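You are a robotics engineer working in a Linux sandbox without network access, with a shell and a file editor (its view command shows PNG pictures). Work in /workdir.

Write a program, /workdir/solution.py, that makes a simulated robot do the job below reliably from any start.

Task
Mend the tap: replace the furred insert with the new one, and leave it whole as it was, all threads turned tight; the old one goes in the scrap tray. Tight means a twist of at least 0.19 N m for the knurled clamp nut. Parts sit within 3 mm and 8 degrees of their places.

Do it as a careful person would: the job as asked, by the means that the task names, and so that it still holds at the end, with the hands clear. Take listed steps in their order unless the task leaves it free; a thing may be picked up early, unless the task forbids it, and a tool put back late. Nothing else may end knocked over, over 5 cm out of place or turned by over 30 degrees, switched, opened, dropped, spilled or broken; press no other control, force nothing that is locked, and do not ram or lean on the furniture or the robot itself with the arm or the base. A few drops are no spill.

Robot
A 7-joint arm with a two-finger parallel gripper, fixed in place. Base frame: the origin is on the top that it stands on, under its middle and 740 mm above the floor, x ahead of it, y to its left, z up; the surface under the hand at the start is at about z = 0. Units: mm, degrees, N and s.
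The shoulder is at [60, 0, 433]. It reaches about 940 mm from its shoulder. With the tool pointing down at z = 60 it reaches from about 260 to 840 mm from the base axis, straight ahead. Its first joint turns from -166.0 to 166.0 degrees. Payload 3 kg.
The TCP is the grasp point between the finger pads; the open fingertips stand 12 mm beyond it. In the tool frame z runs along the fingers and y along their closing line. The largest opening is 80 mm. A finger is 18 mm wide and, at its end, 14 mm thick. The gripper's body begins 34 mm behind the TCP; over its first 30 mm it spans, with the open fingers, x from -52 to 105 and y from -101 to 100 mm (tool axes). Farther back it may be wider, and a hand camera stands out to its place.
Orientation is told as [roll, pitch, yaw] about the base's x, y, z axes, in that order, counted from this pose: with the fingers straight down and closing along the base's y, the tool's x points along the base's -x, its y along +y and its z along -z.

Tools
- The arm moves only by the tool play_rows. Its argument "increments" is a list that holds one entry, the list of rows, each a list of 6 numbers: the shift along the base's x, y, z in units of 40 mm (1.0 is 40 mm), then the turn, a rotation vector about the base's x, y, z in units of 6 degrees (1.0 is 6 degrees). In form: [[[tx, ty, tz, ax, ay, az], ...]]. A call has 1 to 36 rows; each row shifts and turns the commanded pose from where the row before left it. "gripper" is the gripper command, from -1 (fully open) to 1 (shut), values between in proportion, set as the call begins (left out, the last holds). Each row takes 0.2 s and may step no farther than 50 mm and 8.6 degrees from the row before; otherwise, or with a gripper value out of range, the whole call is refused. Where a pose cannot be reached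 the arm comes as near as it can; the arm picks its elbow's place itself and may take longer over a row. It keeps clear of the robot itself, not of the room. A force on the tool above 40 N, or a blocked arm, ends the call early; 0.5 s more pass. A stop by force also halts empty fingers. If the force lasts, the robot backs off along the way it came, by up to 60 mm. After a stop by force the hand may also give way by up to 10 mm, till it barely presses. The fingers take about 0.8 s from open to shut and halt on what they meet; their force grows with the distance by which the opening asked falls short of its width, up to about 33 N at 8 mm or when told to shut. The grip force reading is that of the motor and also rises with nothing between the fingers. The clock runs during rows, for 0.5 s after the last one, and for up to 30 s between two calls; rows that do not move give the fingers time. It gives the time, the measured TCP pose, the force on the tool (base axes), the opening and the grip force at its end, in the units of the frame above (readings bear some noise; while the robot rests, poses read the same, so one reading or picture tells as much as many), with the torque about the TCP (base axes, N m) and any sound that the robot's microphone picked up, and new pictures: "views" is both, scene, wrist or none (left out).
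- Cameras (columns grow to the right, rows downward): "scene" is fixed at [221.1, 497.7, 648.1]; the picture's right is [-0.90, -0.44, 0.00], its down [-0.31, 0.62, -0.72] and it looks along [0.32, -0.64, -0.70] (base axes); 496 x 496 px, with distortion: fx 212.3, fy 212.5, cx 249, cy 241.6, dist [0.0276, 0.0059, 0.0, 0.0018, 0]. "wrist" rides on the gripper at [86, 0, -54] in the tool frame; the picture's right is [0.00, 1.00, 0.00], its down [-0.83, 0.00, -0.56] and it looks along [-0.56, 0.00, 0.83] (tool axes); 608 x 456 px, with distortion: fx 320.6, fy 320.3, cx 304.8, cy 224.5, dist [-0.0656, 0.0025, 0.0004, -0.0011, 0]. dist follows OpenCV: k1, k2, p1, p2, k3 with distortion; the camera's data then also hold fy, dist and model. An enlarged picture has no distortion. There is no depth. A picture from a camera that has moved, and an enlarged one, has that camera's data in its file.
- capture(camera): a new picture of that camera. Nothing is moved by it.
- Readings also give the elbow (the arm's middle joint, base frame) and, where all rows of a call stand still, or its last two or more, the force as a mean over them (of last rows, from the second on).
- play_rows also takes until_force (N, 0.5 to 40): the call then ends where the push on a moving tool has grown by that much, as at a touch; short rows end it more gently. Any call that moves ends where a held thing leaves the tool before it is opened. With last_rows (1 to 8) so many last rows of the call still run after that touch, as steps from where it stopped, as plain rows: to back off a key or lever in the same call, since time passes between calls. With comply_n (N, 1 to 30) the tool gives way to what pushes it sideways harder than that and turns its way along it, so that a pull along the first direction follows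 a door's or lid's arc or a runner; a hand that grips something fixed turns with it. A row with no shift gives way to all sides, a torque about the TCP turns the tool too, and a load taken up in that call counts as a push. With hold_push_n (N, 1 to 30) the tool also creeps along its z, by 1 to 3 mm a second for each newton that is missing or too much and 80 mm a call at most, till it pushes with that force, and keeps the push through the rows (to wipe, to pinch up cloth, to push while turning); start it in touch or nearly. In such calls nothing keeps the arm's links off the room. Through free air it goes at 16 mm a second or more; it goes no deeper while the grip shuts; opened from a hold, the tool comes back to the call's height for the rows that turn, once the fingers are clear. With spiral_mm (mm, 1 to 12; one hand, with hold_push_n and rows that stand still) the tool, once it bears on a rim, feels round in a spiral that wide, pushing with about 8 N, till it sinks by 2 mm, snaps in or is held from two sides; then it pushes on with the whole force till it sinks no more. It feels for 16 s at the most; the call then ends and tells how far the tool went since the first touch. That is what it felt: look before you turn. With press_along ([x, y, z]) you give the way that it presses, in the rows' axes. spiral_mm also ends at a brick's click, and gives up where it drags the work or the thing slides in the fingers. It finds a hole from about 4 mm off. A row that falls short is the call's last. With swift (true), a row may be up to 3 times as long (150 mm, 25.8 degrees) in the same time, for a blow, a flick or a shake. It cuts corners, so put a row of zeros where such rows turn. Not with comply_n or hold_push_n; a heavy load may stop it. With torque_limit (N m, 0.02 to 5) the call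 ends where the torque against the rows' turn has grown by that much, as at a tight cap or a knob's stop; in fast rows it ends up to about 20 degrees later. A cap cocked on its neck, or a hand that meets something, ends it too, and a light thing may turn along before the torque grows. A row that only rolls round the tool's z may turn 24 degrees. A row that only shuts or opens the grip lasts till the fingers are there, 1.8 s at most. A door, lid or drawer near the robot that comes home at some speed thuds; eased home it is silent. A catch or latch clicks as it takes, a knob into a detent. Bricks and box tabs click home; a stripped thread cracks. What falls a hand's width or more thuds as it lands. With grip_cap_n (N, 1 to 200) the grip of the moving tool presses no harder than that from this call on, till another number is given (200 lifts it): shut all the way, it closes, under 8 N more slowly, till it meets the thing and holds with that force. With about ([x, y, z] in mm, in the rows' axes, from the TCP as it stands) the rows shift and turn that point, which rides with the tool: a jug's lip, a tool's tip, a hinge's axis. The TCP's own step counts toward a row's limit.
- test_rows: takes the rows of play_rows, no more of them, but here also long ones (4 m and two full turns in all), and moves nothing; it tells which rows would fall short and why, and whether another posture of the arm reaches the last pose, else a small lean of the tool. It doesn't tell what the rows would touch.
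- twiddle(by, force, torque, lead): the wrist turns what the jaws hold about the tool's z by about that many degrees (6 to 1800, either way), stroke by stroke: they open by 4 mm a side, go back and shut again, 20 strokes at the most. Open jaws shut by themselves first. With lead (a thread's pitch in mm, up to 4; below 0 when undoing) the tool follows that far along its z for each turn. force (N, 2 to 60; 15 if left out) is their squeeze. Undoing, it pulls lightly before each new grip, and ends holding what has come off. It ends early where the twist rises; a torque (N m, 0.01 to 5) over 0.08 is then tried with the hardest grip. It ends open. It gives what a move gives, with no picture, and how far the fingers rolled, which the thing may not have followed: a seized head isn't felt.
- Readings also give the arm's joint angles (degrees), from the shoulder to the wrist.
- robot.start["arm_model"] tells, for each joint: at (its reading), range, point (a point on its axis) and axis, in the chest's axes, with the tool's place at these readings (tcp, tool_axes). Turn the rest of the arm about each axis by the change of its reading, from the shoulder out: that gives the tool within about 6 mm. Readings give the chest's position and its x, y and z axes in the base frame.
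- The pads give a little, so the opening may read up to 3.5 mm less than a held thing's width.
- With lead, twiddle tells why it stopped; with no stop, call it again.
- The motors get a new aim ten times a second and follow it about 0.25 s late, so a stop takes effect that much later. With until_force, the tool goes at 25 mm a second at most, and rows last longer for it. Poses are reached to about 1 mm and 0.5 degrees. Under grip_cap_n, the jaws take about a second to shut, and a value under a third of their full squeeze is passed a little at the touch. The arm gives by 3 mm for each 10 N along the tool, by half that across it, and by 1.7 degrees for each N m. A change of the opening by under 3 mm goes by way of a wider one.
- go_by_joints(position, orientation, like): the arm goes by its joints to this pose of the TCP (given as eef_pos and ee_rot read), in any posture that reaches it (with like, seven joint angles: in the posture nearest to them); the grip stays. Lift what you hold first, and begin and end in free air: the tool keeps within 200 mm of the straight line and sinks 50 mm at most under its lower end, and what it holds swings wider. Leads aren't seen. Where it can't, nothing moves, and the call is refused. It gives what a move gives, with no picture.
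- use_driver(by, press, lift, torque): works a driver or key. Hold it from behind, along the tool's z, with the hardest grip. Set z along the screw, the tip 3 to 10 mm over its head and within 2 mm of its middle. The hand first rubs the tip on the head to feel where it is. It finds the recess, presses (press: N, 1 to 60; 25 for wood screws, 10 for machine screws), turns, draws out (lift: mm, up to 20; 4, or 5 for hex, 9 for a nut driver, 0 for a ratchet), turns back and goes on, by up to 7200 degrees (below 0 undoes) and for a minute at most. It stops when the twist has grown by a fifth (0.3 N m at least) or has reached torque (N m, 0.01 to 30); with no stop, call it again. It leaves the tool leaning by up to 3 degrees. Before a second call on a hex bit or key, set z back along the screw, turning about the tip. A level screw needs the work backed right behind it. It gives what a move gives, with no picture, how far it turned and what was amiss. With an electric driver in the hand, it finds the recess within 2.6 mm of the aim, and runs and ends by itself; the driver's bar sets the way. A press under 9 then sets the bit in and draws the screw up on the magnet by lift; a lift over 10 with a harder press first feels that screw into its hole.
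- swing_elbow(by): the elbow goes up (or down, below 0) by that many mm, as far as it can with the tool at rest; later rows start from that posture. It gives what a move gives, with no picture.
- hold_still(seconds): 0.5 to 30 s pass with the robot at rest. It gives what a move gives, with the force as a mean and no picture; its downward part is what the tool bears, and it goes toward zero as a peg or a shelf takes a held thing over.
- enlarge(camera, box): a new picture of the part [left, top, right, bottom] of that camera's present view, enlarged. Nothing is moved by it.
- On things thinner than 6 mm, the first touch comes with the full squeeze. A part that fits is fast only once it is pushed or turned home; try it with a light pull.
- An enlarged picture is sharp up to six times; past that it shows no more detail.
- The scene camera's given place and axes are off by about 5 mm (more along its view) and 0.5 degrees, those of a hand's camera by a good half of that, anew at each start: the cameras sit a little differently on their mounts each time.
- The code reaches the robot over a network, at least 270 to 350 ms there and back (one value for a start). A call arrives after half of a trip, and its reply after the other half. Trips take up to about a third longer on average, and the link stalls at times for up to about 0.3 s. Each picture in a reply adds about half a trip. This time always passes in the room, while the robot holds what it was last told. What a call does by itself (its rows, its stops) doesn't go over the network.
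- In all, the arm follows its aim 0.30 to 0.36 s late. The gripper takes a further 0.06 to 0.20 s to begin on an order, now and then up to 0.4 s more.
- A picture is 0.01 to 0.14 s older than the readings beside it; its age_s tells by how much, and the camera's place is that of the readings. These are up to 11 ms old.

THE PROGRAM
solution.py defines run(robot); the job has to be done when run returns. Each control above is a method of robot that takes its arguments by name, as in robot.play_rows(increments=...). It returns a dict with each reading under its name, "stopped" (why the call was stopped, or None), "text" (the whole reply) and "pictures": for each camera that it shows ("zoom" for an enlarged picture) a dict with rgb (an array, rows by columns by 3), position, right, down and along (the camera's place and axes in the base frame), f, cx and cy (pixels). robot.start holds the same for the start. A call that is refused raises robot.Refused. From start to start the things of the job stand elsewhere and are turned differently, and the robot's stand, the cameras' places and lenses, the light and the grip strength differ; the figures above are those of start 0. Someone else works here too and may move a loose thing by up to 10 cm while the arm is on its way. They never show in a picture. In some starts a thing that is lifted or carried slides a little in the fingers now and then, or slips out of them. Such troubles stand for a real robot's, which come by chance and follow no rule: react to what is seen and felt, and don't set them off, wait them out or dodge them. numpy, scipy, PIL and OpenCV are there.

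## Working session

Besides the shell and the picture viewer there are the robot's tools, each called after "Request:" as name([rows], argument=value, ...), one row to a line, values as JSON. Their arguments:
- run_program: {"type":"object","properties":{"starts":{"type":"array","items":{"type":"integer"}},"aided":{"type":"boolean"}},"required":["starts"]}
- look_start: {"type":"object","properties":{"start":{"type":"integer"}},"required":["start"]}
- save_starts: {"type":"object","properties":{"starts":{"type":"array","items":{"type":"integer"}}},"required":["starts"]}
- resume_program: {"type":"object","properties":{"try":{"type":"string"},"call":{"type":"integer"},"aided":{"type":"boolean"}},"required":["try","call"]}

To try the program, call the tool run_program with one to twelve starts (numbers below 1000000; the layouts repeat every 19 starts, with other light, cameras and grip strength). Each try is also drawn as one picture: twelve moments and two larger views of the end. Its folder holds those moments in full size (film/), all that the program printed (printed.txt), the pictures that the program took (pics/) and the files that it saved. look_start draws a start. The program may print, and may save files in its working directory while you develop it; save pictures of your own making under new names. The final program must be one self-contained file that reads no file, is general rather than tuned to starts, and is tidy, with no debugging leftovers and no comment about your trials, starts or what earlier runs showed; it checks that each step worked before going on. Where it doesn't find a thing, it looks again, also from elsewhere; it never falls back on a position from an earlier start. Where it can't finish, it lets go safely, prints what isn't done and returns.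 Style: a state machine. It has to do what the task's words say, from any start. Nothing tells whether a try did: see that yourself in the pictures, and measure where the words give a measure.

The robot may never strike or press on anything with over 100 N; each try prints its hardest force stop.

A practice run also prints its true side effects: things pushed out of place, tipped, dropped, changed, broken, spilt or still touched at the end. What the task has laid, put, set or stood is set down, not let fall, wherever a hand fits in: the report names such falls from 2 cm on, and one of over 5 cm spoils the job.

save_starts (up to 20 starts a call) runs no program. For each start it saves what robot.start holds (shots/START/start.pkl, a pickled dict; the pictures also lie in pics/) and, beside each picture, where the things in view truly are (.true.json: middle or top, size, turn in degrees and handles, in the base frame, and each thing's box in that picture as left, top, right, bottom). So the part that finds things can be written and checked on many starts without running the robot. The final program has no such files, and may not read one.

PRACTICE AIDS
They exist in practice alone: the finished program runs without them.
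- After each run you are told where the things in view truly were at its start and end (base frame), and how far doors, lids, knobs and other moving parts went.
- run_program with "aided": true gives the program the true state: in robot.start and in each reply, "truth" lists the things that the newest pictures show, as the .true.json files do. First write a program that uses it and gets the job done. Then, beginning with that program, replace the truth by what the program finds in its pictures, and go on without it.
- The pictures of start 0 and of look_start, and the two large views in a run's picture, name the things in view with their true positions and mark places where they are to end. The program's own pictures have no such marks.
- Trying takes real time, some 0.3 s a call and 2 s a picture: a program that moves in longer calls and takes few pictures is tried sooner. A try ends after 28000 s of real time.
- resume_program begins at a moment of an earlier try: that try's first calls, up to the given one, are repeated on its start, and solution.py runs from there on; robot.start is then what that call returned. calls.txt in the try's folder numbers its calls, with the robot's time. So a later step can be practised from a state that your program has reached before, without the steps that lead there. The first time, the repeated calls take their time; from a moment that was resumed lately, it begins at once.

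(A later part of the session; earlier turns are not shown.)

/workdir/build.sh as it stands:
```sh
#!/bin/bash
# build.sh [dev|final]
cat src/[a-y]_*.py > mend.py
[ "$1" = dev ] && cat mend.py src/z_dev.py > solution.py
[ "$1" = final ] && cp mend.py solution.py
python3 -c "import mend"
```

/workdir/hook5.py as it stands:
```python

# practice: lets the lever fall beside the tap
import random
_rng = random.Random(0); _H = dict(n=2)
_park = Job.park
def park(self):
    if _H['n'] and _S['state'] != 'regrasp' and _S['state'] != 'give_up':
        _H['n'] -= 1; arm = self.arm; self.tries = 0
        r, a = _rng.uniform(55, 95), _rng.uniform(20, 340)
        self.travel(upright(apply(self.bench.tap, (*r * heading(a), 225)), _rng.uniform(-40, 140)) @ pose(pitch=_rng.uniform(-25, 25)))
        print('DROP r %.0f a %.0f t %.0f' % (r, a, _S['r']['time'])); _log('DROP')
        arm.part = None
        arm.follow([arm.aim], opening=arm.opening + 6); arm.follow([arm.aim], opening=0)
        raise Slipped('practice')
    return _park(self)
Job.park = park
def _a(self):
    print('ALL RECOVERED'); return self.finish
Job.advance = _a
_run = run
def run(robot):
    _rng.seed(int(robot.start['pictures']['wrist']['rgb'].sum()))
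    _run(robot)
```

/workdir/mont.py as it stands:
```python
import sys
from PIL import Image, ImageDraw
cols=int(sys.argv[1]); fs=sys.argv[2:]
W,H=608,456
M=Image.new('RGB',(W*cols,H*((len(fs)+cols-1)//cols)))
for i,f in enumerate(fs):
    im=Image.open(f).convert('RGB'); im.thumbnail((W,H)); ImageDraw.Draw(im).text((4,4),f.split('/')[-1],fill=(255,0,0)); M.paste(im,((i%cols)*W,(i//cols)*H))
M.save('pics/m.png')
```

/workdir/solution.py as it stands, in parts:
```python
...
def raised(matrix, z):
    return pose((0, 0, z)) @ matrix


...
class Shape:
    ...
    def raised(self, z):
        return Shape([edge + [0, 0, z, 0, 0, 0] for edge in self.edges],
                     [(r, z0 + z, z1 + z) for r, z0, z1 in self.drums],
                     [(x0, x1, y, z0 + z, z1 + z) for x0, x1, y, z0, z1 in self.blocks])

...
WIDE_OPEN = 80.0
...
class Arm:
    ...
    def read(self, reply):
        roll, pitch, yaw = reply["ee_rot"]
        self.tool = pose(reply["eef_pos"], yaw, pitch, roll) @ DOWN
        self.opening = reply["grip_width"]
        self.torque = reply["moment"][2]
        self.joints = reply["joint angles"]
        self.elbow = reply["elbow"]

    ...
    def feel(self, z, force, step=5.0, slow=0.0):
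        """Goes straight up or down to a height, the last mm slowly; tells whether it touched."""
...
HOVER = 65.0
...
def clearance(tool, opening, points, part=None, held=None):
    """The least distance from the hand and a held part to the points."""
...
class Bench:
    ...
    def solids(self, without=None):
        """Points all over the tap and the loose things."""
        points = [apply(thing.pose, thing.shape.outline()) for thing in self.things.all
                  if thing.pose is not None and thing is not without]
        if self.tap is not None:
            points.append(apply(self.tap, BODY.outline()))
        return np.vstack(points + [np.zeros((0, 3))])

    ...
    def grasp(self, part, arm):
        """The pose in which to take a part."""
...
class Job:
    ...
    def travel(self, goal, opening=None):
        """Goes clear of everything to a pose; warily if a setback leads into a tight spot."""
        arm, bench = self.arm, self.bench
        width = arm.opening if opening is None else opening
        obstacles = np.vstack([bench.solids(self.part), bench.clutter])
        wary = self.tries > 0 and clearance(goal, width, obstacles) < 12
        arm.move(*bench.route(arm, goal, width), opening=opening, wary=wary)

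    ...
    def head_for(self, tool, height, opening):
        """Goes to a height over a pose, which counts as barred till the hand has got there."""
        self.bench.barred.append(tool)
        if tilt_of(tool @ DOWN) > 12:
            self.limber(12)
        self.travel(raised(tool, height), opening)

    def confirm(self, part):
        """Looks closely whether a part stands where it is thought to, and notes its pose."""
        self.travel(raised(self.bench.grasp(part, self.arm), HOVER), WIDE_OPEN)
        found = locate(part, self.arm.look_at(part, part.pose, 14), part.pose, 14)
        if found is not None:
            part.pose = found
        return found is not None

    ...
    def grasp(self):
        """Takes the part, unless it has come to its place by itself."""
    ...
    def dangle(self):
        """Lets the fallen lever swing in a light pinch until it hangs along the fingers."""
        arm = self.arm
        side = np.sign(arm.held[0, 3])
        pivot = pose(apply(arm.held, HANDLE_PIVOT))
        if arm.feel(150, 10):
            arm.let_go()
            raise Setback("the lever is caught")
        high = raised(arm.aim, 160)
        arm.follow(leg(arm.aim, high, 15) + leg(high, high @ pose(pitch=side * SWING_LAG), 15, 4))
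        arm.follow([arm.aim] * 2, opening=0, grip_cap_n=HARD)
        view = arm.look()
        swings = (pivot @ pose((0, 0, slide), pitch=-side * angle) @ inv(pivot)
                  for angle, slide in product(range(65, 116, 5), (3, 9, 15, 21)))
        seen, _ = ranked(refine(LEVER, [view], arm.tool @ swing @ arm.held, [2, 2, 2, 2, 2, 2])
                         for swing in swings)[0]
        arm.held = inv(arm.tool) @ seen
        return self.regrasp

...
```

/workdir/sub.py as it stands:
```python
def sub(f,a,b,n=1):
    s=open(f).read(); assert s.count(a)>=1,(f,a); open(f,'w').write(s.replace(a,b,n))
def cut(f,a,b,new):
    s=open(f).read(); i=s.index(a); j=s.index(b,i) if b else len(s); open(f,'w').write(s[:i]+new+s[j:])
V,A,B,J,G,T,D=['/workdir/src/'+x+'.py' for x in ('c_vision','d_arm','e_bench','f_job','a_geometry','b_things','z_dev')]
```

```bash
cd /workdir; for s in 405 406 407 408 409 410; do echo "#### $s"; grep -E "^(==|!!|DROP)|identify|grasp pose" runs/062_start$s/log.txt | grep -vE "== (park|look|search|lift|unfold|survey|after_slip|back_off|grasp)" | sed -E 's/guess \([^)]*\) //; s/\[(0\.[0-9]*)[0-9, .]*\]/\1/' | cut -c1-130 | head -48; done
```

```text
#### 405
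    grasp pose (454.2 -422.2 179.0 y-45.1 t0.0) twist 2 room -4
    grasp pose (454.0 -421.9 179.0 y-44.9 t0.0) twist 2 room -4
DROP
    identify lever -> None 0.14 TRUE [722.0, -199.0, 15.0] y75.0 t90
    identify lever -> None 0.49 TRUE [722.0, -199.0, 15.0] y75.0 t90
    identify lever -> None 0.38 TRUE [722.0, -199.0, 15.0] y75.0 t90
    identify lever -> None 0.28 TRUE [722.0, -199.0, 15.0] y75.0 t90
    identify lever -> None 0.3 TRUE [722.0, -199.0, 15.0] y75.0 t90
    identify lever -> None 0.32 TRUE [722.0, -199.0, 15.0] y75.0 t90
    identify lever -> None 0.31 TRUE [722.0, -199.0, 15.0] y75.0 t90
    identify lever -> None 0.21 TRUE [722.0, -199.0, 15.0] y75.0 t90
    identify lever -> None 0.23 TRUE [722.0, -199.0, 15.0] y75.0 t90
!! Setback the lever was not found
    grasp pose (486.4 -338.9 224.7 y92.1 t5.4) twist 131 room 74
    identify lever -> None 0.14 TRUE [722.0, -199.0, 15.0] y75.0 t90
    identify lever -> (724.8 -236.7 18.8 y75.0 t90.8) 0.55 TRUE [722.0, -199.0, 15.0] y75.0 t90
    grasp pose (726.2 -173.9 14.0 y75.0 t0.0) twist 90 room 200
== dangle lever tries 6
!! Slipped the lever slipped from the fingers
    identify lever -> None 0.24 TRUE [1205.0, -145.0, -729.0] y-95.0 t176
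    identify lever -> None 0.23 TRUE [1205.0, -145.0, -729.0] y-95.0 t176
    identify lever -> None 0.36 TRUE [1205.0, -145.0, -729.0] y-95.0 t176
    identify lever -> None 0.22 TRUE [1205.0, -145.0, -729.0] y-95.0 t176
    identify lever -> None 0.29 TRUE [1205.0, -145.0, -729.0] y-95.0 t176
    identify lever -> None 0.29 TRUE [1205.0, -145.0, -729.0] y-95.0 t176
    identify lever -> None 0.25 TRUE [1205.0, -145.0, -729.0] y-95.0 t176
    identify lever -> None 0.3 TRUE [1205.0, -145.0, -729.0] y-95.0 t176
!! Setback the lever was not found
== give_up lever tries 12
== finish lever tries 12
#### 406
    grasp pose (423.9 383.5 179.0 y45.1 t0.0) twist -1 room -4
    grasp pose (423.2 384.4 179.0 y45.6 t0.0) twist -1 room -4
DROP
    identify lever -> None 0.21 TRUE [523.0, 430.0, 13.0] y-20.0 t16
    identify lever -> (487.2 439.6 6.5 y-19.7 t16.9) 0.63 TRUE [523.0, 430.0, 13.0] y-20.0 t16
    grasp pose (490.0 442.7 20.4 y171.2 t28.8) twist 125 room 4
!! Setback the hand met something on its way to the lever
    grasp pose (563.0 416.7 22.0 y160.3 t14.0) twist 121 room 27
    grasp pose (564.5 415.9 22.0 y160.4 t14.0) twist 121 room 29
== regrasp lever tries 2
    grasp pose (519.6 295.3 16.9 y168.2 t7.0) twist 136 room 32
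    grasp pose (517.0 292.6 16.9 y168.8 t7.0) twist 136 room 32
DROP
    identify lever -> None 0.22 TRUE [429.0, 534.0, 11.0] y-8.0 t7
    identify lever -> (392.0 538.9 2.5 y-7.6 t7.0) 0.58 TRUE [429.0, 534.0, 11.0] y-8.0 t7
    grasp pose (393.8 538.6 16.9 y172.4 t7.0) twist 114 room 17
== check lever tries 1
== finish lever tries 1
#### 407
    grasp pose (277.9 619.6 179.0 y90.0 t0.0) twist 19 room -4
    grasp pose (277.5 620.6 179.0 y90.6 t0.0) twist 20 room -5
DROP
    identify lever -> None 0.18 TRUE [325.0, 532.0, 48.0] y-177.0 t131
    identify lever -> (470.4 336.7 2.5 y66.2 t7.0) 0.44 TRUE [325.0, 532.0, 48.0] y-177.0 t131
    grasp pose (502.4 409.2 22.0 y66.2 t14.0) twist 23 room 38
!! Setback the hand met something on its way
    grasp pose (502.4 409.2 22.9 y66.2 t27.0) twist 23 room 92
!! Setback the hand met something on its way
    grasp pose (502.4 409.2 22.9 y66.2 t27.0) twist 23 room 92
!! Setback the hand met something on its way
    grasp pose (502.4 409.2 22.9 y66.2 t27.0) twist 23 room 92
!! Setback the hand met something on its way
    grasp pose (502.4 409.2 22.9 y66.2 t27.0) twist 23 room 92
!! Setback the hand met something on its way
    grasp pose (502.4 409.2 22.9 y66.2 t27.0) twist 23 room 92
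!! Setback the hand met something on its way
    grasp pose (502.4 409.2 22.9 y66.2 t27.0) twist 23 room 92
!! Setback the hand met something on its way
    grasp pose (502.4 409.2 22.9 y66.2 t27.0) twist 23 room 92
!! Setback the hand met something on its way
    grasp pose (502.4 409.2 22.9 y66.2 t27.0) twist 23 room 92
!! Setback the hand met something on its way
    grasp pose (502.4 409.2 22.9 y66.2 t27.0) twist 23 room 92
!! Setback the hand met something on its way
    grasp pose (502.4 409.2 22.9 y66.2 t27.0) twist 23 room 92
!! Setback the hand met something on its way
== give_up lever tries 12
== finish lever tries 12
#### 408
    grasp pose (284.0 394.1 179.0 y45.0 t0.0) twist -15 room -4
    grasp pose (283.9 393.8 179.0 y45.3 t0.0) twist -15 room -4
DROP
    identify lever -> None 0.22 TRUE [194.0, 428.0, 11.0] y-122.0 t176
    identify lever -> (212.3 457.6 26.0 y-122.3 t175.3) 0.75 TRUE [194.0, 428.0, 11.0] y-122.0 t176
    grasp pose (212.1 458.6 30.0 y-2.3 t14.0) twist -74 room 7
== regrasp lever tries 1
    identify lever -> (335.2 279.6 25.9 y-13.9 t174.9) 0.81 TRUE [370.0, 271.0, 11.0] y-15.0 t176
    grasp pose (393.8 265.0 14.0 y166.1 t0.0) twist 128 room 44
== dangle lever tries 2
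== regrasp lever tries 2
    grasp pose (391.0 313.3 16.9 y14.1 t7.0) twist -29 room 16
    grasp pose (398.2 307.6 16.9 y18.1 t7.0) twist -24 room 21
DROP
    identify lever -> None 0.21 TRUE [6.0, 371.0, 11.0] y6.0 t7
    identify lever -> (-31.9 366.6 2.5 y5.8 t7.0) 0.71 TRUE [6.0, 371.0, 11.0] y6.0 t7
    grasp pose (-30.1 366.7 16.9 y36.0 t7.0) twist -68 room 139
== check lever tries 1
== finish lever tries 1
#### 409
    grasp pose (635.5 170.7 179.0 y45.0 t0.0) twist 28 room -4
    grasp pose (635.1 171.4 179.0 y45.1 t0.0) twist 29 room -4
DROP
    identify lever -> None 0.2 TRUE [808.0, 210.0, 11.0] y-97.0 t7
    identify lever -> (813.1 247.8 2.5 y-96.0 t7.0) 0.75 TRUE [808.0, 210.0, 11.0] y-97.0 t7
!! HemmedIn the hand has no room at the lever
== shove lever tries 2
!! HemmedIn the hand has no room to push the lever
!! HemmedIn the hand has no room at the lever
== shove lever tries 4
!! HemmedIn the hand has no room to push the lever
!! HemmedIn the hand has no room at the lever
== shove lever tries 6
!! HemmedIn the hand has no room to push the lever
!! HemmedIn the hand has no room at the lever
== shove lever tries 8
!! HemmedIn the hand has no room to push the lever
!! HemmedIn the hand has no room at the lever
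== shove lever tries 10
!! HemmedIn the hand has no room to push the lever
!! HemmedIn the hand has no room at the lever
== give_up lever tries 12
== finish lever tries 12
#### 410
    grasp pose (142.7 465.4 179.0 y45.0 t0.0) twist -35 room -4
    grasp pose (142.2 464.9 179.0 y45.1 t0.0) twist -35 room -5
DROP
    identify lever -> None 0.29 TRUE [35.0, 455.0, 15.0] y-86.0 t90
    identify lever -> (19.7 490.5 18.9 y-86.9 t88.8) 0.68 TRUE [35.0, 455.0, 15.0] y-86.0 t90
!! HemmedIn the hand has no room at the lever
== shove lever tries 2
    identify lever -> (15.9 498.2 18.7 y-131.5 t90.0) 0.68 TRUE [2.0, 462.0, 15.0] y-131.0 t90
    grasp pose (-13.7 442.1 17.2 y48.5 t0.0) twist -51 room 41
== dangle lever tries 2
== regrasp lever tries 2
    grasp pose (-13.6 385.8 16.9 y150.6 t7.0) twist 50 room 36
    identify lever -> (25.2 408.9 26.0 y-123.3 t178.6) 0.8 TRUE [6.0, 379.0, 11.0] y-123.0 t176
    grasp pose (-8.6 357.4 14.5 y-123.3 t0.0) twist 136 room 34
== dangle lever tries 3
== regrasp lever tries 3
    grasp pose (234.6 367.3 16.9 y6.6 t7.0) twist -58 room 18
    identify lever -> (296.9 363.3 25.0 y-178.6 t180.0) 0.82 TRUE [261.0, 362.0, 11.0] y-179.0 t176
    grasp pose (234.9 361.8 15.0 y1.4 t0.0) twist -63 room 18
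== dangle lever tries 4
!! Slipped the lever slipped from the fingers
    identify lever -> (156.7 345.1 25.0 y174.2 t180.0) 0.8 TRUE [121.0, 349.0, 11.0] y174.0 t176
    grasp pose (156.7 345.1 28.0 y114.2 t0.0) twist 40 room 29
== regrasp lever tries 5
    identify lever -> (206.8 336.3 26.0 y-144.2 t177.4) 0.77 TRUE [178.0, 315.0, 11.0] y-144.0 t176
    grasp pose (157.2 300.3 14.0 y-144.2 t0.0) twist 144 room 21
== dangle lever tries 6
== regrasp lever tries 6
    grasp pose (235.2 368.1 16.9 y6.2 t7.0) twist -58 room 19
    grasp pose (250.0 364.6 16.9 y21.2 t7.0) twist -41 room 16
DROP
    identify lever -> None 0.23 TRUE [13.0, 361.0, 11.0] y55.0 t176
    identify lever -> (-8.0 331.9 25.0 y54.4 t180.0) 0.8 TRUE [13.0, 361.0, 11.0] y55.0 t176
    grasp pose (28.1 382.3 15.0 y54.4 t0.0) twist -40 room 42
== dangle lever tries 1
== regrasp lever tries 1
    grasp pose (235.8 366.8 16.9 y5.9 t7.0) twist -58 room 20
    grasp pose (247.9 365.1 16.9 y21.2 t7.0) twist -42 room 14
== check lever tries 2
== finish lever tries 2
```

```bash
cd /workdir; for s in 405 410; do echo "### $s"; grep -B9 -m1 "Slipped the lever" runs/062_start$s/log.txt | cut -c1-330; done; echo "### 402"; grep -B2 "passed its limit" runs/062_start402/log.txt | cut -c1-260; echo "### 401"; grep -B1 "!! Setback the hand met" runs/062_start401/log.txt | cut -c1-260;  echo "### 400"; grep -B1 "!! Setback the hand met" runs/062_start400/log.txt | cut -c1-260; python3 mont.py 3 runs/062_start402/film.png $(ls runs/062_start402/0*search_lever.png | head -4) $(ls runs/062_start407/0*search_lever.png | head -1)
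```

```text
### 405
    grasp pose (726.2 -173.9 14.0 y75.0 t0.0) twist 90 room 200
198  n33 {'until_f': 8, 'gripper': -0.58} t 367.9 p [726.0, -174.6, 53.8] e [-0.2 -0.7 -2.2] r [0.0, 0.1, 74.8] F [-0.8, -0.2, 0.3] Mz -0.02 w 62.8 f 0.0 j -6 59 -10 86 15 36 -98  
199  n5  t 369.9 p [726.5, -175.8, 40.1] e [ 0.3 -1.9 -0.9] r [0.0, 0.1, 74.8] F [0.4, 0.7, -0.5] Mz 0.0 w 62.8 f 0.1 j -6 61 -10 85 15 35 -98  
200  n3  t 371.5 p [726.5, -173.3, 41.2] e [0.3 0.6 0.2] r [0.0, 0.1, 74.9] F [0.3, 0.2, 0.5] Mz 0.0 w 62.8 f 0.0 j -6 61 -10 85 15 35 -98  
201  n8 {'until_f': 10} t 374.1 p [726.0, -173.8, 13.1] e [-0.3 -0.1 -0.9] r [0.0, 0.1, 74.8] F [-0.5, 0.6, 0.6] Mz 0.03 w 62.8 f 0.1 j -6 65 -9 82 15 34 -98  
202  n1 {'grip_ca': 4, 'gripper': 1.0} t 379.1 p [726.0, -173.6, 13.4] e [-0.3  0.1 -0.6] r [0.0, 0.1, 75.3] F [0.9, 0.7, -0.1] Mz 0.02 w 11.0 f 2.8 j -7 65 -9 82 15 34 -98  
== dangle lever tries 6
203  n29 {'until_f': 10} t 385.9 p [726.7, -172.8, 149.9] e [ 0.4  0.9 -0.1] r [0.0, 0.1, 75.3] F [0.2, 0.5, -1.2] Mz 0.0 w 11.0 f 2.9 j -4 47 -12 92 13 42 -97  
204  n24  t 389.8 p [725.9, -173.7, 306.8] e [-0.4  0.  -3.2] r [-0.2, 0.1, 75.3] F [0.2, -1.2, -0.1] Mz -0.01 w 0.0 f 8.4 j -2 32 -15 92 10 56 -95 STOP stopped in row 16: the held thing left the tool; t ['heard: thud, thud, thud']
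!! Slipped the lever slipped from the fingers
### 410
    grasp pose (234.9 361.8 15.0 y1.4 t0.0) twist -63 room 18
175  n36 {'gripper': -0.58} t 388.9 p [235.3, 362.6, 126.6] e [ 0.4  0.8 -0.1] r [0.0, -0.1, 1.4] F [0.2, -1.2, -0.3] Mz 0.01 w 63.4 f 0.1 j 48 20 11 152 -26 9 82  
176  n3 {'gripper': -0.58} t 390.4 p [233.5, 362.2, 57.2] e [-1.4  0.4  0.2] r [-0.1, 0.0, 1.4] F [0.1, 0.5, -0.9] Mz 0.03 w 63.4 f 0.0 j 59 34 -1 147 -30 -1 87  
177  n6  t 392.5 p [233.9, 362.8, 42.4] e [-1.   1.   0.4] r [0.0, -0.1, 1.4] F [0.0, 0.3, 0.5] Mz 0.02 w 63.4 f 0.2 j 60 37 -2 145 -30 -2 88  
178  n8 {'until_f': 10} t 395.0 p [234.9, 362.2, 15.0] e [0.3 0.1 0. ] r [0.0, -0.1, 1.4] F [0.1, -0.5, 0.1] Mz 0.0 w 63.4 f 0.0 j 63 42 -4 142 -30 -6 88  
179  n1 {'grip_ca': 4, 'gripper': 1.0} t 399.9 p [234.9, 362.1, 14.7] e [ 0.3 -0.  -0.3] r [0.0, -0.1, 1.4] F [-1.0, 0.1, -0.9] Mz 0.01 w 18.1 f 4.1 j 63 42 -4 142 -30 -6 88  
== dangle lever tries 4
180  n28 {'until_f': 10} t 406.4 p [234.1, 362.6, 149.4] e [-0.5  0.5 -0.6] r [0.0, -0.1, 1.4] F [0.5, 0.0, -1.5] Mz 0.0 w 17.9 f 4.1 j 45 16 15 154 -20 12 78  
181  n24  t 410.6 p [234.1, 363.1, 308.9] e [-0.5  1.  -1.1] r [-0.2, -1.5, 1.5] F [-0.2, 0.1, 0.1] Mz -0.01 w 0.0 f 19.3 j 38 -15 28 154 9 39 57 STOP stopped in row 17: the held thing left the tool; t ['heard: thud']
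!! Slipped the lever slipped from the fingers
### 402
    grasp pose (169.8 467.4 15.0 y149.3 t0.0) twist 73 room 66
71  n22 {'gripper': -0.58} t 123.4 p [171.8, 471.6, 225.4] e [  2.    4.2 168.4] r [-4.1, 0.2, 149.1] F [0.7, -0.1, -0.5] Mz 0.01 w 63.1 f 0.0 j 37 13 38 142 -22 25 -56 STOP stopped in row 19: the force on the tool passed it ['stops so far: 1, the hardest at 4
!! Setback stopped in row 19: the force on the tool passed its limit at 42 N (the readings are from after the stop); the commanded pose is now the measured one
--
    grasp pose (223.4 435.6 22.0 y149.5 t0.0) twist 80 room 30
94  n27 {'gripper': -0.58} t 169.8 p [224.7, 438.3, 144.8] e [ 1.3  2.7 80.8] r [-0.1, -0.1, 149.4] F [-0.6, -0.3, 0.5] Mz -0.01 w 62.9 f 0.1 j 34 26 29 140 -36 21 -54 STOP stopped in row 26: the force on the tool passed it ['stops so far: 2, the hardest at 42
!! Setback stopped in row 26: the force on the tool passed its limit at 40 N (the readings are from after the stop); the commanded pose is now the measured one
--
117  n36 {'gripper': -0.58} t 220.2 p [224.1, 436.4, 273.3] e [ 0.7  0.5 -0.1] r [-0.2, -0.2, -0.3] F [-0.1, 0.4, 0.2] Mz 0.02 w 62.9 f 0.1 j 24 2 45 143 -3 35 72  ['stops so far: 2, the hardest at 42 N']
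118  n8 {'gripper': -0.58} t 222.1 p [224.5, 436.5, 195.1] e [  1.1   0.6 124.1] r [-0.2, -0.2, -0.3] F [0.2, 0.7, -0.2] Mz 0.03 w 62.9 f 0.0 j 30 17 36 143 -24 26 87 STOP stopped in row 6: the force on the tool passed its ['stops so far: 3, the hardest at 42 
!! Setback stopped in row 6: the force on the tool passed its limit at 40 N (the readings are from after the stop); the commanded pose is now the measured one
### 401
100  n14 {'until_f': 8, 'gripper': -0.58} t 192.0 p [580.3, -297.8, 159.9] e [ -2.2  -0.2 100.7] r [-0.2, 0.1, -85.6] F [-1.1, 0.0, -0.3] Mz 0.01 w 63.1 f 0.7 j -10 35 -19 115 20 33 42 STOP stopped in row 11: the force on the tool changed b 
!! Setback the hand met something on its way
--
121  n36 {'until_f': 8, 'gripper': -0.58} t 240.8 p [582.3, -295.9, 133.4] e [-0.3  1.6 74.2] r [0.1, 0.2, 94.5] F [-0.1, 0.5, -0.1] Mz 0.02 w 63.0 f 0.0 j -26 37 -4 114 4 29 -127 STOP stopped in row 34: the force on the tool changed b 
!! Setback the hand met something on its way
--
146  n8 {'until_f': 10} t 307.9 p [575.5, -235.7, 45.7] e [ 1.1  0.5 22. ] r [0.1, 14.0, 94.4] F [-0.3, 0.9, 1.3] Mz 0.02 w 63.0 f 0.0 j -20 46 -6 117 -39 13 -80 STOP stopped in row 5: the force on the tool changed by 
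!! Setback the hand met something on its way to the lever
--
174  n8 {'until_f': 10} t 385.5 p [572.6, -236.7, 29.6] e [-1.3 -0.6  5.7] r [-0.2, -27.0, 95.3] F [-0.1, 1.3, 1.3] Mz -0.04 w 63.2 f 0.0 j -36 53 6 102 24 44 -147 STOP stopped in row 8: the force on the tool changed by 
!! Setback the hand met something on its way to the lever
### 400
132  n27 {'until_f': 8, 'gripper': -0.58} t 276.4 p [236.4, -589.9, 77.8] e [ 0.3  0.7 21.8] r [0.1, 0.2, -23.7] F [-1.0, 0.0, 0.1] Mz 0.02 w 62.9 f 0.1 j -65 46 -8 108 13 27 -58 STOP stopped in row 26: the force on the tool changed b 
!! Setback the hand met something on its way
```

View /workdir/pics/m.png

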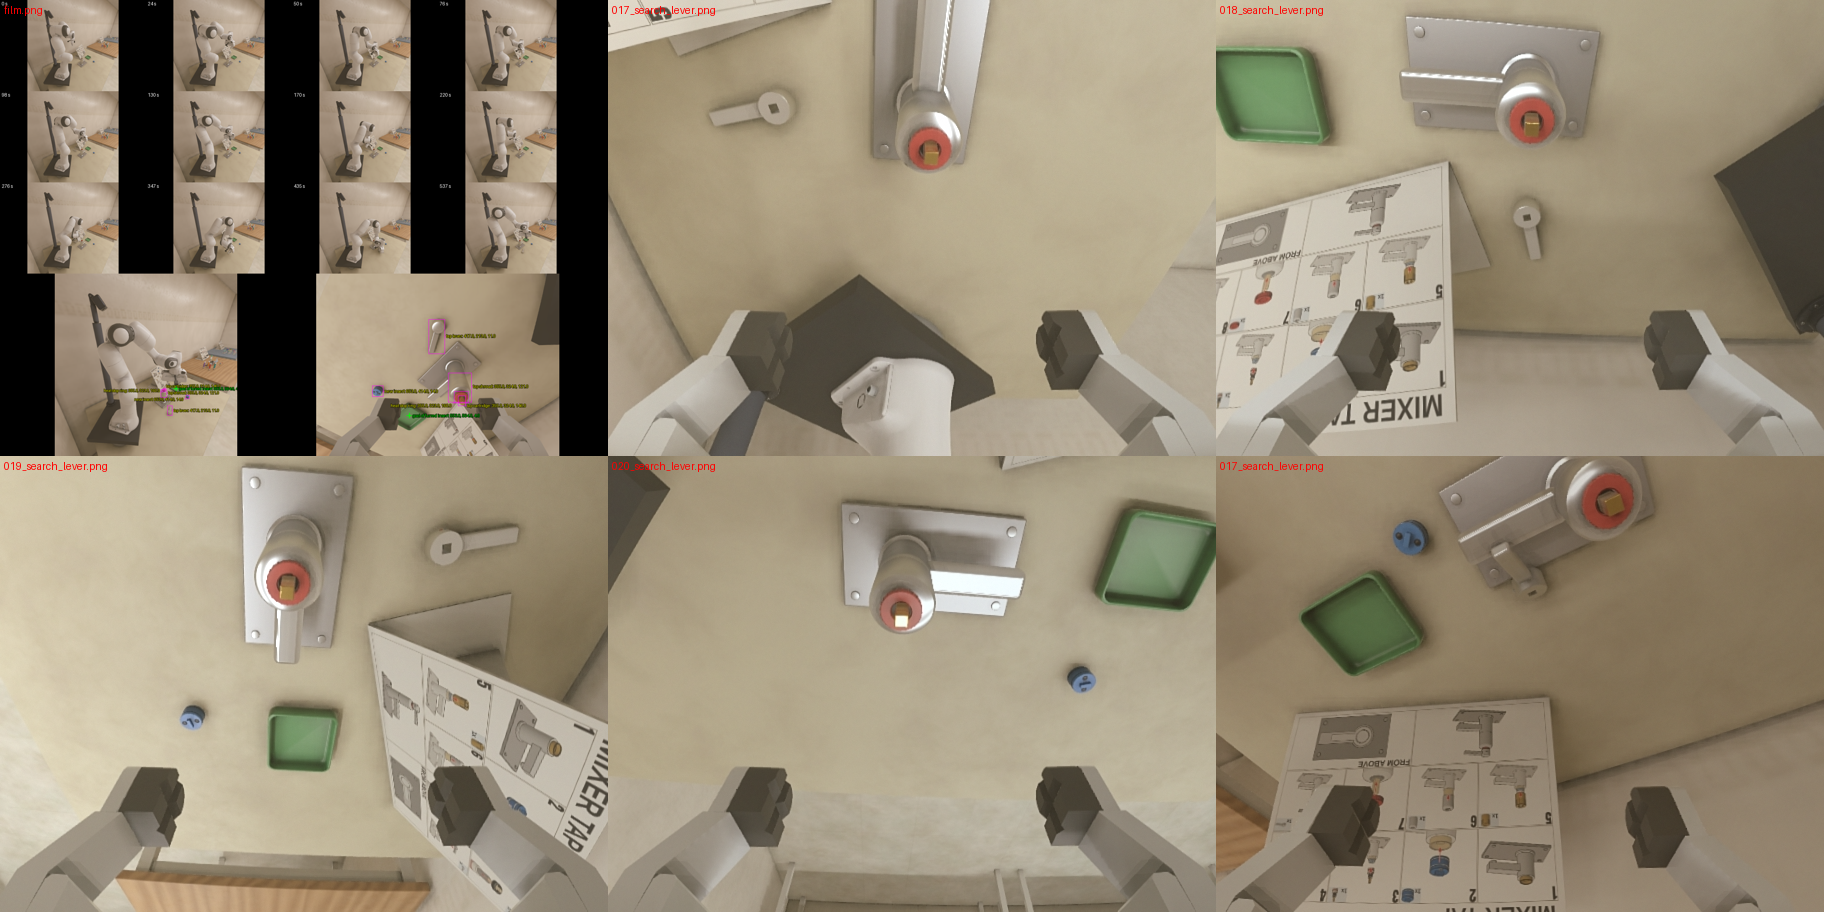

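```bash
cd /workdir; cp -r src src_v9; python3 - <<'EOF'
from sub import *
sub(J,'''        obstacles = np.vstack([bench.solids(self.part), bench.clutter])
        wary = self.tries > 0 and clearance(goal, width, obstacles) < 12
''','''        wary = self.tries > 0 and (clearance(goal, width, bench.solids(self.part)) < 12
                                   or clearance(goal, width, bench.clutter) < 50)
''')
sub(J,'''        self.travel(raised(self.bench.grasp(part, self.arm), HOVER), WIDE_OPEN)
''','''        self.head_for(self.bench.grasp(part, self.arm), HOVER, WIDE_OPEN)
        self.bench.barred.pop()
''')
sub(J,'if arm.feel(150, 10):','if arm.feel(105, 10):')
sub(J,'high = raised(arm.aim, 160)','high = raised(arm.aim, 135)')
EOF
python3 - <<'EOF'
s=open('/workdir/hook5.py').read()
s=s.replace("    _run(robot)","    if norm(np.array(robot.start['pictures']['wrist']['position']) - [64.0, -509.1, 453.1]) < 0.15: _H['n'] = 0\n    _run(robot)")
open('/workdir/hook5.py','w').write(s)
EOF
./build.sh dev; cat hook5.py >> solution.py; for s in 400 402 405 410 411 413 414 415 417 419 421; do cat runs/0[56]*_start$s/pics/000_wrist.json | head -c 50; echo; done
```

```text
{"position": [-95.5, -400.5, 508.5], "right": [-0.
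{"position": [58.8, 419.4, 488.4], "right": [-0.0,
{"position": [378.0, -216.5, 430.2], "right": [-0.
{"position": [212.3, 238.4, 476.8], "right": [-0.0
{"position": [177.5, -447.3, 462.3], "right": [-0.
{"position": [363.5, -182.0, 474.1], "right": [0.0
{"position": [374.9, 29.0, 431.1], "right": [0.001
{"position": [-81.0, -420.7, 489.0], "right": [-0.
{"position": [265.6, -210.0, 496.3], "right": [-0.
{"position": [-84.0, -460.8, 447.5], "right": [0.0
{"position": [186.8, 451.8, 436.3], "right": [0.00
```

Request:
run_program(starts=[441,400,402,405,410,411,413,414,415,417,419,421], aided=true)

```text
start 441: the program ran to its end; ended at 76 s after 43 calls; force stops 0; side effects: none; picture: runs/063_start441/film.png
truly, at the start (base frame, mm): new insert middle [332.0, -108.0, 14.0], turned -124.0 degrees; tap shroud middle [419.0, -458.0, 121.0], turned 135.0 degrees; heat stop ring middle [419.0, -458.0, 160.0], turned 135.0 degrees; tap lever middle [393.0, -432.0, 176.0], turned 135.0 degrees; scrap tray top [419.0, -254.0, 4.0], turned 82.0 degrees; leaflet middle [-30.0, -387.0, 133.0], turned 132.0 degrees
truly, at the end (base frame, mm): new insert middle [332.0, -108.0, 14.0], turned -124.0 degrees; tap cartridge middle [419.0, -458.0, 146.0], turned 135.0 degrees; tap shroud middle [419.0, -458.0, 121.0], turned 135.0 degrees; heat stop ring middle [419.0, -458.0, 160.0], turned 135.0 degrees; tap lever middle [545.0, -372.0, 11.0], turned 142.0 degrees; scrap tray top [419.0, -254.0, 4.0], turned 82.0 degrees; scrap tray middle [419.0, -254.0, 13.0], turned 82.0 degrees
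ALL RECOVERED
end 75.7 calls 43 left 12

start 400: the program ran to its end; ended at 466 s after 215 calls; force stops 0; side effects: none; picture: runs/063_start400/film.png
truly, at the start (base frame, mm): new insert middle [435.0, -280.0, 14.0], turned 18.0 degrees; tap shroud middle [383.0, -494.0, 121.0], turned 135.0 degrees; heat stop ring middle [383.0, -494.0, 160.0], turned 135.0 degrees; tap lever middle [357.0, -467.0, 176.0], turned 135.0 degrees; scrap tray top [309.0, -179.0, 4.0], turned -122.0 degrees; leaflet middle [48.0, -539.0, 133.0], turned 126.0 degrees
truly, at the end (base frame, mm): new insert middle [435.0, -280.0, 14.0], turned 18.0 degrees; tap cartridge middle [383.0, -493.0, 146.0], turned 135.0 degrees; tap shroud middle [383.0, -494.0, 121.0], turned 135.0 degrees; heat stop ring middle [384.0, -494.0, 160.0], turned 135.0 degrees; tap lever middle [512.0, -379.0, 11.0], turned 109.0 degrees; scrap tray top [309.0, -179.0, 4.0], turned -122.0 degrees
DROP r 72 a 297 t 73
Setback: practice
DROP r 92 a 94 t 316
Setback: practice
ALL RECOVERED
end 466.2 calls 215 left 12

start 402: the program ran to its end; ended at 1098 s after 485 calls; force stops 0; side effects: none; picture: runs/063_start402/film.png
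truly, at the start (base frame, mm): new insert middle [653.0, 414.0, 14.0], turned 62.0 degrees; tap shroud middle [355.0, 324.0, 121.0], turned 45.0 degrees; heat stop ring middle [355.0, 324.0, 160.0], turned 45.0 degrees; tap lever middle [381.0, 350.0, 176.0], turned 45.0 degrees; scrap tray top [553.0, 564.0, 4.0], turned 45.0 degrees
truly, at the end (base frame, mm): new insert middle [653.0, 414.0, 14.0], turned 62.0 degrees; tap cartridge middle [355.0, 324.0, 146.0], turned 45.0 degrees; tap shroud middle [354.0, 323.0, 121.0], turned 46.0 degrees; heat stop ring middle [355.0, 323.0, 160.0], turned 45.0 degrees; tap lever middle [375.0, 461.0, 16.0], turned -31.0 degrees; scrap tray top [553.0, 564.0, 4.0], turned 45.0 degrees; scrap tray middle [553.0, 564.0, 13.0], turned 45.0 degrees; leaflet middle [351.0, 718.0, 133.0], turned 59.0 degrees
DROP r 92 a 47 t 63
Setback: practice
DROP r 61 a 78 t 208
Setback: practice
Setback: the lever was not found
Setback: the lever was not found
Setback: the lever was not found
Not done: take off the lever; take off the heat stop ring; take off the shroud; take off the clamp nut; take off the cartridge; scrap the furred insert; fit the new insert; fit the cartridge; fit the clamp nut; fit the shroud; fit the heat stop ring; fit the lever
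end 1097.6 calls 485 left 12

start 405: the program ran to its end; ended at 770 s after 302 calls; force stops 0; side effects: none; picture: runs/063_start405/film.png
truly, at the start (base frame, mm): new insert middle [431.0, -175.0, 14.0], turned 51.0 degrees; tap shroud middle [454.0, -423.0, 121.0], turned 135.0 degrees; heat stop ring middle [454.0, -423.0, 160.0], turned 135.0 degrees; tap lever middle [428.0, -397.0, 176.0], turned 135.0 degrees; scrap tray top [214.0, -225.0, 4.0], turned 135.0 degrees; scrap tray middle [214.0, -225.0, 13.0], turned 135.0 degrees
truly, at the end (base frame, mm): new insert middle [431.0, -175.0, 14.0], turned 51.0 degrees; tap cartridge middle [454.0, -422.0, 146.0], turned 135.0 degrees; tap shroud middle [454.0, -423.0, 121.0], turned 135.0 degrees; heat stop ring middle [454.0, -422.0, 160.0], turned 135.0 degrees; tap lever middle [517.0, -277.0, 11.0], turned 149.0 degrees; scrap tray top [214.0, -225.0, 4.0], turned 135.0 degrees
DROP r 91 a 294 t 76
Setback: practice
DROP r 81 a 97 t 223
Setback: practice
Setback: the hand has no room at the lever
Setback: the hand has no room at the lever
Setback: the hand met something on its way
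Setback: the hand has no room at the lever
Setback: the hand has no room at the lever
Setback: the hand has no room at the lever
ALL RECOVERED
end 769.5 calls 302 left 12

start 410: the program ran to its end; ended at 982 s after 427 calls; force stops 0; side effects: none; picture: runs/063_start410/film.png
truly, at the start (base frame, mm): new insert middle [312.0, 557.0, 14.0], turned 147.0 degrees; tap shroud middle [143.0, 465.0, 121.0], turned 45.0 degrees; tap lever middle [169.0, 491.0, 176.0], turned 45.0 degrees; scrap tray top [341.0, 706.0, 4.0], turned 45.0 degrees
truly, at the end (base frame, mm): new insert middle [312.0, 557.0, 14.0], turned 147.0 degrees; tap cartridge middle [143.0, 465.0, 146.0], turned 45.0 degrees; tap shroud middle [143.0, 465.0, 121.0], turned 45.0 degrees; heat stop ring middle [142.0, 465.0, 160.0], turned 45.0 degrees; tap lever middle [314.0, 416.0, 11.0], turned 32.0 degrees; scrap tray top [341.0, 706.0, 4.0], turned 45.0 degrees
DROP r 85 a 131 t 64
Setback: practice
Setback: the hand met something on its way
Setback: the hand met something on its way
DROP r 62 a 162 t 421
Setback: practice
Setback: the hand met something on its way to the lever
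Setback: the hand met something on its way to the lever
Setback: the hand met something on its way to the lever
Setback: a pose was out of reach
Setback: the fingers did not close on the lever
ALL RECOVERED
end 981.9 calls 427 left 12

start 411: the program ran to its end; ended at 412 s after 182 calls; force stops 0; side effects: none; picture: runs/063_start411/film.png
truly, at the start (base frame, mm): new insert middle [353.0, -294.0, 14.0], turned 79.0 degrees; tap shroud middle [419.0, -458.0, 121.0], turned 135.0 degrees; heat stop ring middle [419.0, -458.0, 160.0], turned 135.0 degrees; tap lever middle [393.0, -432.0, 176.0], turned 135.0 degrees; scrap tray top [178.0, -260.0, 4.0], turned 135.0 degrees; leaflet middle [-40.0, -384.0, 133.0], turned 149.0 degrees
truly, at the end (base frame, mm): new insert middle [353.0, -294.0, 14.0], turned 79.0 degrees; tap cartridge middle [419.0, -458.0, 146.0], turned 136.0 degrees; tap shroud middle [419.0, -458.0, 121.0], turned 135.0 degrees; heat stop ring middle [420.0, -458.0, 160.0], turned 136.0 degrees; tap lever middle [545.0, -344.0, 11.0], turned 112.0 degrees; scrap tray top [178.0, -260.0, 4.0], turned 135.0 degrees
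DROP r 60 a 339 t 65
Setback: practice
DROP r 67 a 113 t 217
Setback: practice
ALL RECOVERED
end 412.3 calls 182 left 12

start 413: the program ran to its end; ended at 356 s after 170 calls; force stops 0; side effects: none; picture: runs/063_start413/film.png
truly, at the start (base frame, mm): new insert middle [587.0, 35.0, 14.0], turned 165.0 degrees; tap shroud middle [480.0, 178.0, 121.0], turned 0.0 degrees; heat stop ring middle [480.0, 178.0, 160.0], turned 0.0 degrees; tap lever middle [517.0, 178.0, 176.0], turned 0.0 degrees; scrap tray top [790.0, 208.0, 4.0], turned 0.0 degrees
truly, at the end (base frame, mm): new insert middle [587.0, 35.0, 14.0], turned 165.0 degrees; tap cartridge middle [480.0, 178.0, 146.0], turned 0.0 degrees; tap shroud middle [481.0, 178.0, 121.0], turned 1.0 degrees; heat stop ring middle [480.0, 178.0, 160.0], turned 0.0 degrees; tap lever middle [391.0, 333.0, 11.0], turned 159.0 degrees; scrap tray top [790.0, 208.0, 4.0], turned 0.0 degrees
DROP r 73 a 156 t 69
Setback: practice
Setback: the hand met something on its way to the lever
DROP r 56 a 178 t 214
Setback: practice
ALL RECOVERED
end 355.5 calls 170 left 12

start 414: the program ran to its end; ended at 355 s after 178 calls; force stops 0; side effects: none; picture: runs/063_start414/film.png
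truly, at the start (base frame, mm): new insert middle [404.0, 21.0, 14.0], turned 51.0 degrees; tap shroud middle [570.0, -78.0, 121.0], turned 180.0 degrees; heat stop ring middle [570.0, -78.0, 160.0], turned -180.0 degrees; tap lever middle [533.0, -78.0, 176.0], turned 180.0 degrees; scrap tray top [260.0, -108.0, 4.0], turned 180.0 degrees; scrap tray middle [260.0, -108.0, 13.0], turned 180.0 degrees
truly, at the end (base frame, mm): new insert middle [404.0, 21.0, 14.0], turned 51.0 degrees; tap cartridge middle [570.0, -78.0, 146.0], turned -179.0 degrees; tap shroud middle [570.0, -78.0, 121.0], turned 180.0 degrees; heat stop ring middle [570.0, -77.0, 160.0], turned -179.0 degrees; tap lever middle [576.0, 100.0, 11.0], turned 143.0 degrees; scrap tray top [260.0, -108.0, 4.0], turned 180.0 degrees
DROP r 81 a 233 t 64
Setback: practice
DROP r 68 a 254 t 185
Setback: practice
ALL RECOVERED
end 355.3 calls 178 left 12

start 415: the program ran to its end; ended at 1035 s after 534 calls; force stops 0; side effects: none; picture: runs/063_start415/film.png
truly, at the start (base frame, mm): new insert middle [87.0, -455.0, 14.0], turned 22.0 degrees; tap shroud middle [72.0, -620.0, 121.0], turned 90.0 degrees; heat stop ring middle [72.0, -620.0, 160.0], turned 90.0 degrees; tap lever middle [72.0, -583.0, 176.0], turned 90.0 degrees; scrap tray top [42.0, -310.0, 4.0], turned 90.0 degrees; leaflet middle [-185.0, -433.0, 133.0], turned 95.0 degrees; scrap tray middle [42.0, -310.0, 13.0], turned 90.0 degrees
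truly, at the end (base frame, mm): new insert middle [87.0, -455.0, 14.0], turned 22.0 degrees; tap cartridge middle [72.0, -620.0, 146.0], turned 90.0 degrees; tap shroud middle [72.0, -620.0, 121.0], turned 90.0 degrees; heat stop ring middle [72.0, -620.0, 160.0], turned 90.0 degrees; tap lever middle [-101.0, -578.0, 11.0], turned 96.0 degrees; scrap tray top [42.0, -310.0, 4.0], turned 90.0 degrees; leaflet middle [-218.0, -434.0, 133.0], turned 90.0 degrees; scrap tray middle [42.0, -310.0, 13.0], turned 90.0 degrees
DROP r 63 a 24 t 64
Setback: practice
Setback: the hand met something on its way to the lever
DROP r 77 a 60 t 312
Setback: practice
Setback: the lever was not found
Setback: the lever was not found
Setback: the lever was not found
Not done: take off the lever; take off the heat stop ring; take off the shroud; take off the clamp nut; take off the cartridge; scrap the furred insert; fit the new insert; fit the cartridge; fit the clamp nut; fit the shroud; fit the heat stop ring; fit the lever
end 1034.6 calls 534 left 12

start 417: the program ran to its end; ended at 620 s after 284 calls; force stops 0; side effects: none; picture: runs/063_start417/film.png
truly, at the start (base frame, mm): new insert middle [311.0, 120.0, 14.0], turned 28.0 degrees; tap shroud middle [570.0, -78.0, 121.0], turned 180.0 degrees; heat stop ring middle [570.0, -78.0, 160.0], turned -180.0 degrees; tap lever middle [533.0, -78.0, 176.0], turned 180.0 degrees; scrap tray top [260.0, -108.0, 4.0], turned 180.0 degrees; leaflet middle [199.0, -334.0, 133.0], turned -169.0 degrees
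truly, at the end (base frame, mm): new insert middle [311.0, 120.0, 14.0], turned 28.0 degrees; tap cartridge middle [570.0, -78.0, 146.0], turned -180.0 degrees; tap shroud middle [570.0, -78.0, 121.0], turned 180.0 degrees; heat stop ring middle [570.0, -78.0, 160.0], turned -176.0 degrees; tap lever middle [512.0, 62.0, 11.0], turned -155.0 degrees; scrap tray top [260.0, -108.0, 4.0], turned 180.0 degrees
DROP r 68 a 240 t 65
Setback: practice
DROP r 86 a 63 t 233
Setback: practice
ALL RECOVERED
end 619.4 calls 284 left 12

start 419: the program ran to its end; ended at 588 s after 273 calls; force stops 0; side effects: none; picture: runs/063_start419/film.png
truly, at the start (base frame, mm): new insert middle [435.0, -280.0, 14.0], turned 18.0 degrees; tap shroud middle [383.0, -494.0, 121.0], turned 135.0 degrees; heat stop ring middle [383.0, -494.0, 160.0], turned 135.0 degrees; tap lever middle [357.0, -467.0, 176.0], turned 135.0 degrees; scrap tray top [309.0, -179.0, 4.0], turned -122.0 degrees; leaflet middle [48.0, -539.0, 133.0], turned 126.0 degrees
truly, at the end (base frame, mm): new insert middle [435.0, -280.0, 14.0], turned 18.0 degrees; tap cartridge middle [384.0, -493.0, 146.0], turned 136.0 degrees; tap shroud middle [383.0, -494.0, 121.0], turned 135.0 degrees; heat stop ring middle [384.0, -493.0, 160.0], turned 136.0 degrees; tap lever middle [534.0, -449.0, 11.0], turned -71.0 degrees; scrap tray top [309.0, -179.0, 4.0], turned -122.0 degrees
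DROP r 79 a 327 t 66
Setback: practice
DROP r 79 a 110 t 331
Setback: practice
ALL RECOVERED
end 588.1 calls 273 left 12

start 421: the program ran to its end; ended at 233 s after 120 calls; force stops 0; side effects: none; picture: runs/063_start421/film.png
truly, at the start (base frame, mm): new insert middle [653.0, 414.0, 14.0], turned 62.0 degrees; tap shroud middle [355.0, 324.0, 121.0], turned 45.0 degrees; heat stop ring middle [355.0, 324.0, 160.0], turned 45.0 degrees; tap lever middle [381.0, 350.0, 176.0], turned 45.0 degrees; scrap tray top [553.0, 564.0, 4.0], turned 45.0 degrees; leaflet middle [357.0, 695.0, 133.0], turned 63.0 degrees
truly, at the end (base frame, mm): new insert middle [653.0, 414.0, 14.0], turned 62.0 degrees; tap cartridge middle [355.0, 324.0, 146.0], turned 45.0 degrees; tap shroud middle [355.0, 324.0, 121.0], turned 45.0 degrees; heat stop ring middle [356.0, 323.0, 160.0], turned 45.0 degrees; tap lever middle [396.0, 176.0, 11.0], turned -31.0 degrees; scrap tray top [553.0, 564.0, 4.0], turned 45.0 degrees
DROP r 92 a 184 t 68
Setback: practice
Setback: a pose was out of reach
Setback: it found no way there; nothing moved
Setback: it found no way there; nothing moved
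Setback: it found no way there; nothing moved
Setback: it found no way there; nothing moved
Setback: it found no way there; nothing moved
Setback: it found no way there; nothing moved
Setback: it found no way there; nothing moved
Setback: it found no way there; nothing moved
Setback: it found no way there; nothing moved
Setback: it found no way there; nothing moved
Not done: take off the lever; take off the heat stop ring; take off the shroud; take off the clamp nut; take off the cartridge; scrap the furred insert; fit the new insert; fit the cartridge; fit the clamp nut; fit the shroud; fit the heat stop ring; fit the lever
Setback: a pose was out of reach
end 232.4 calls 120 left 12
```

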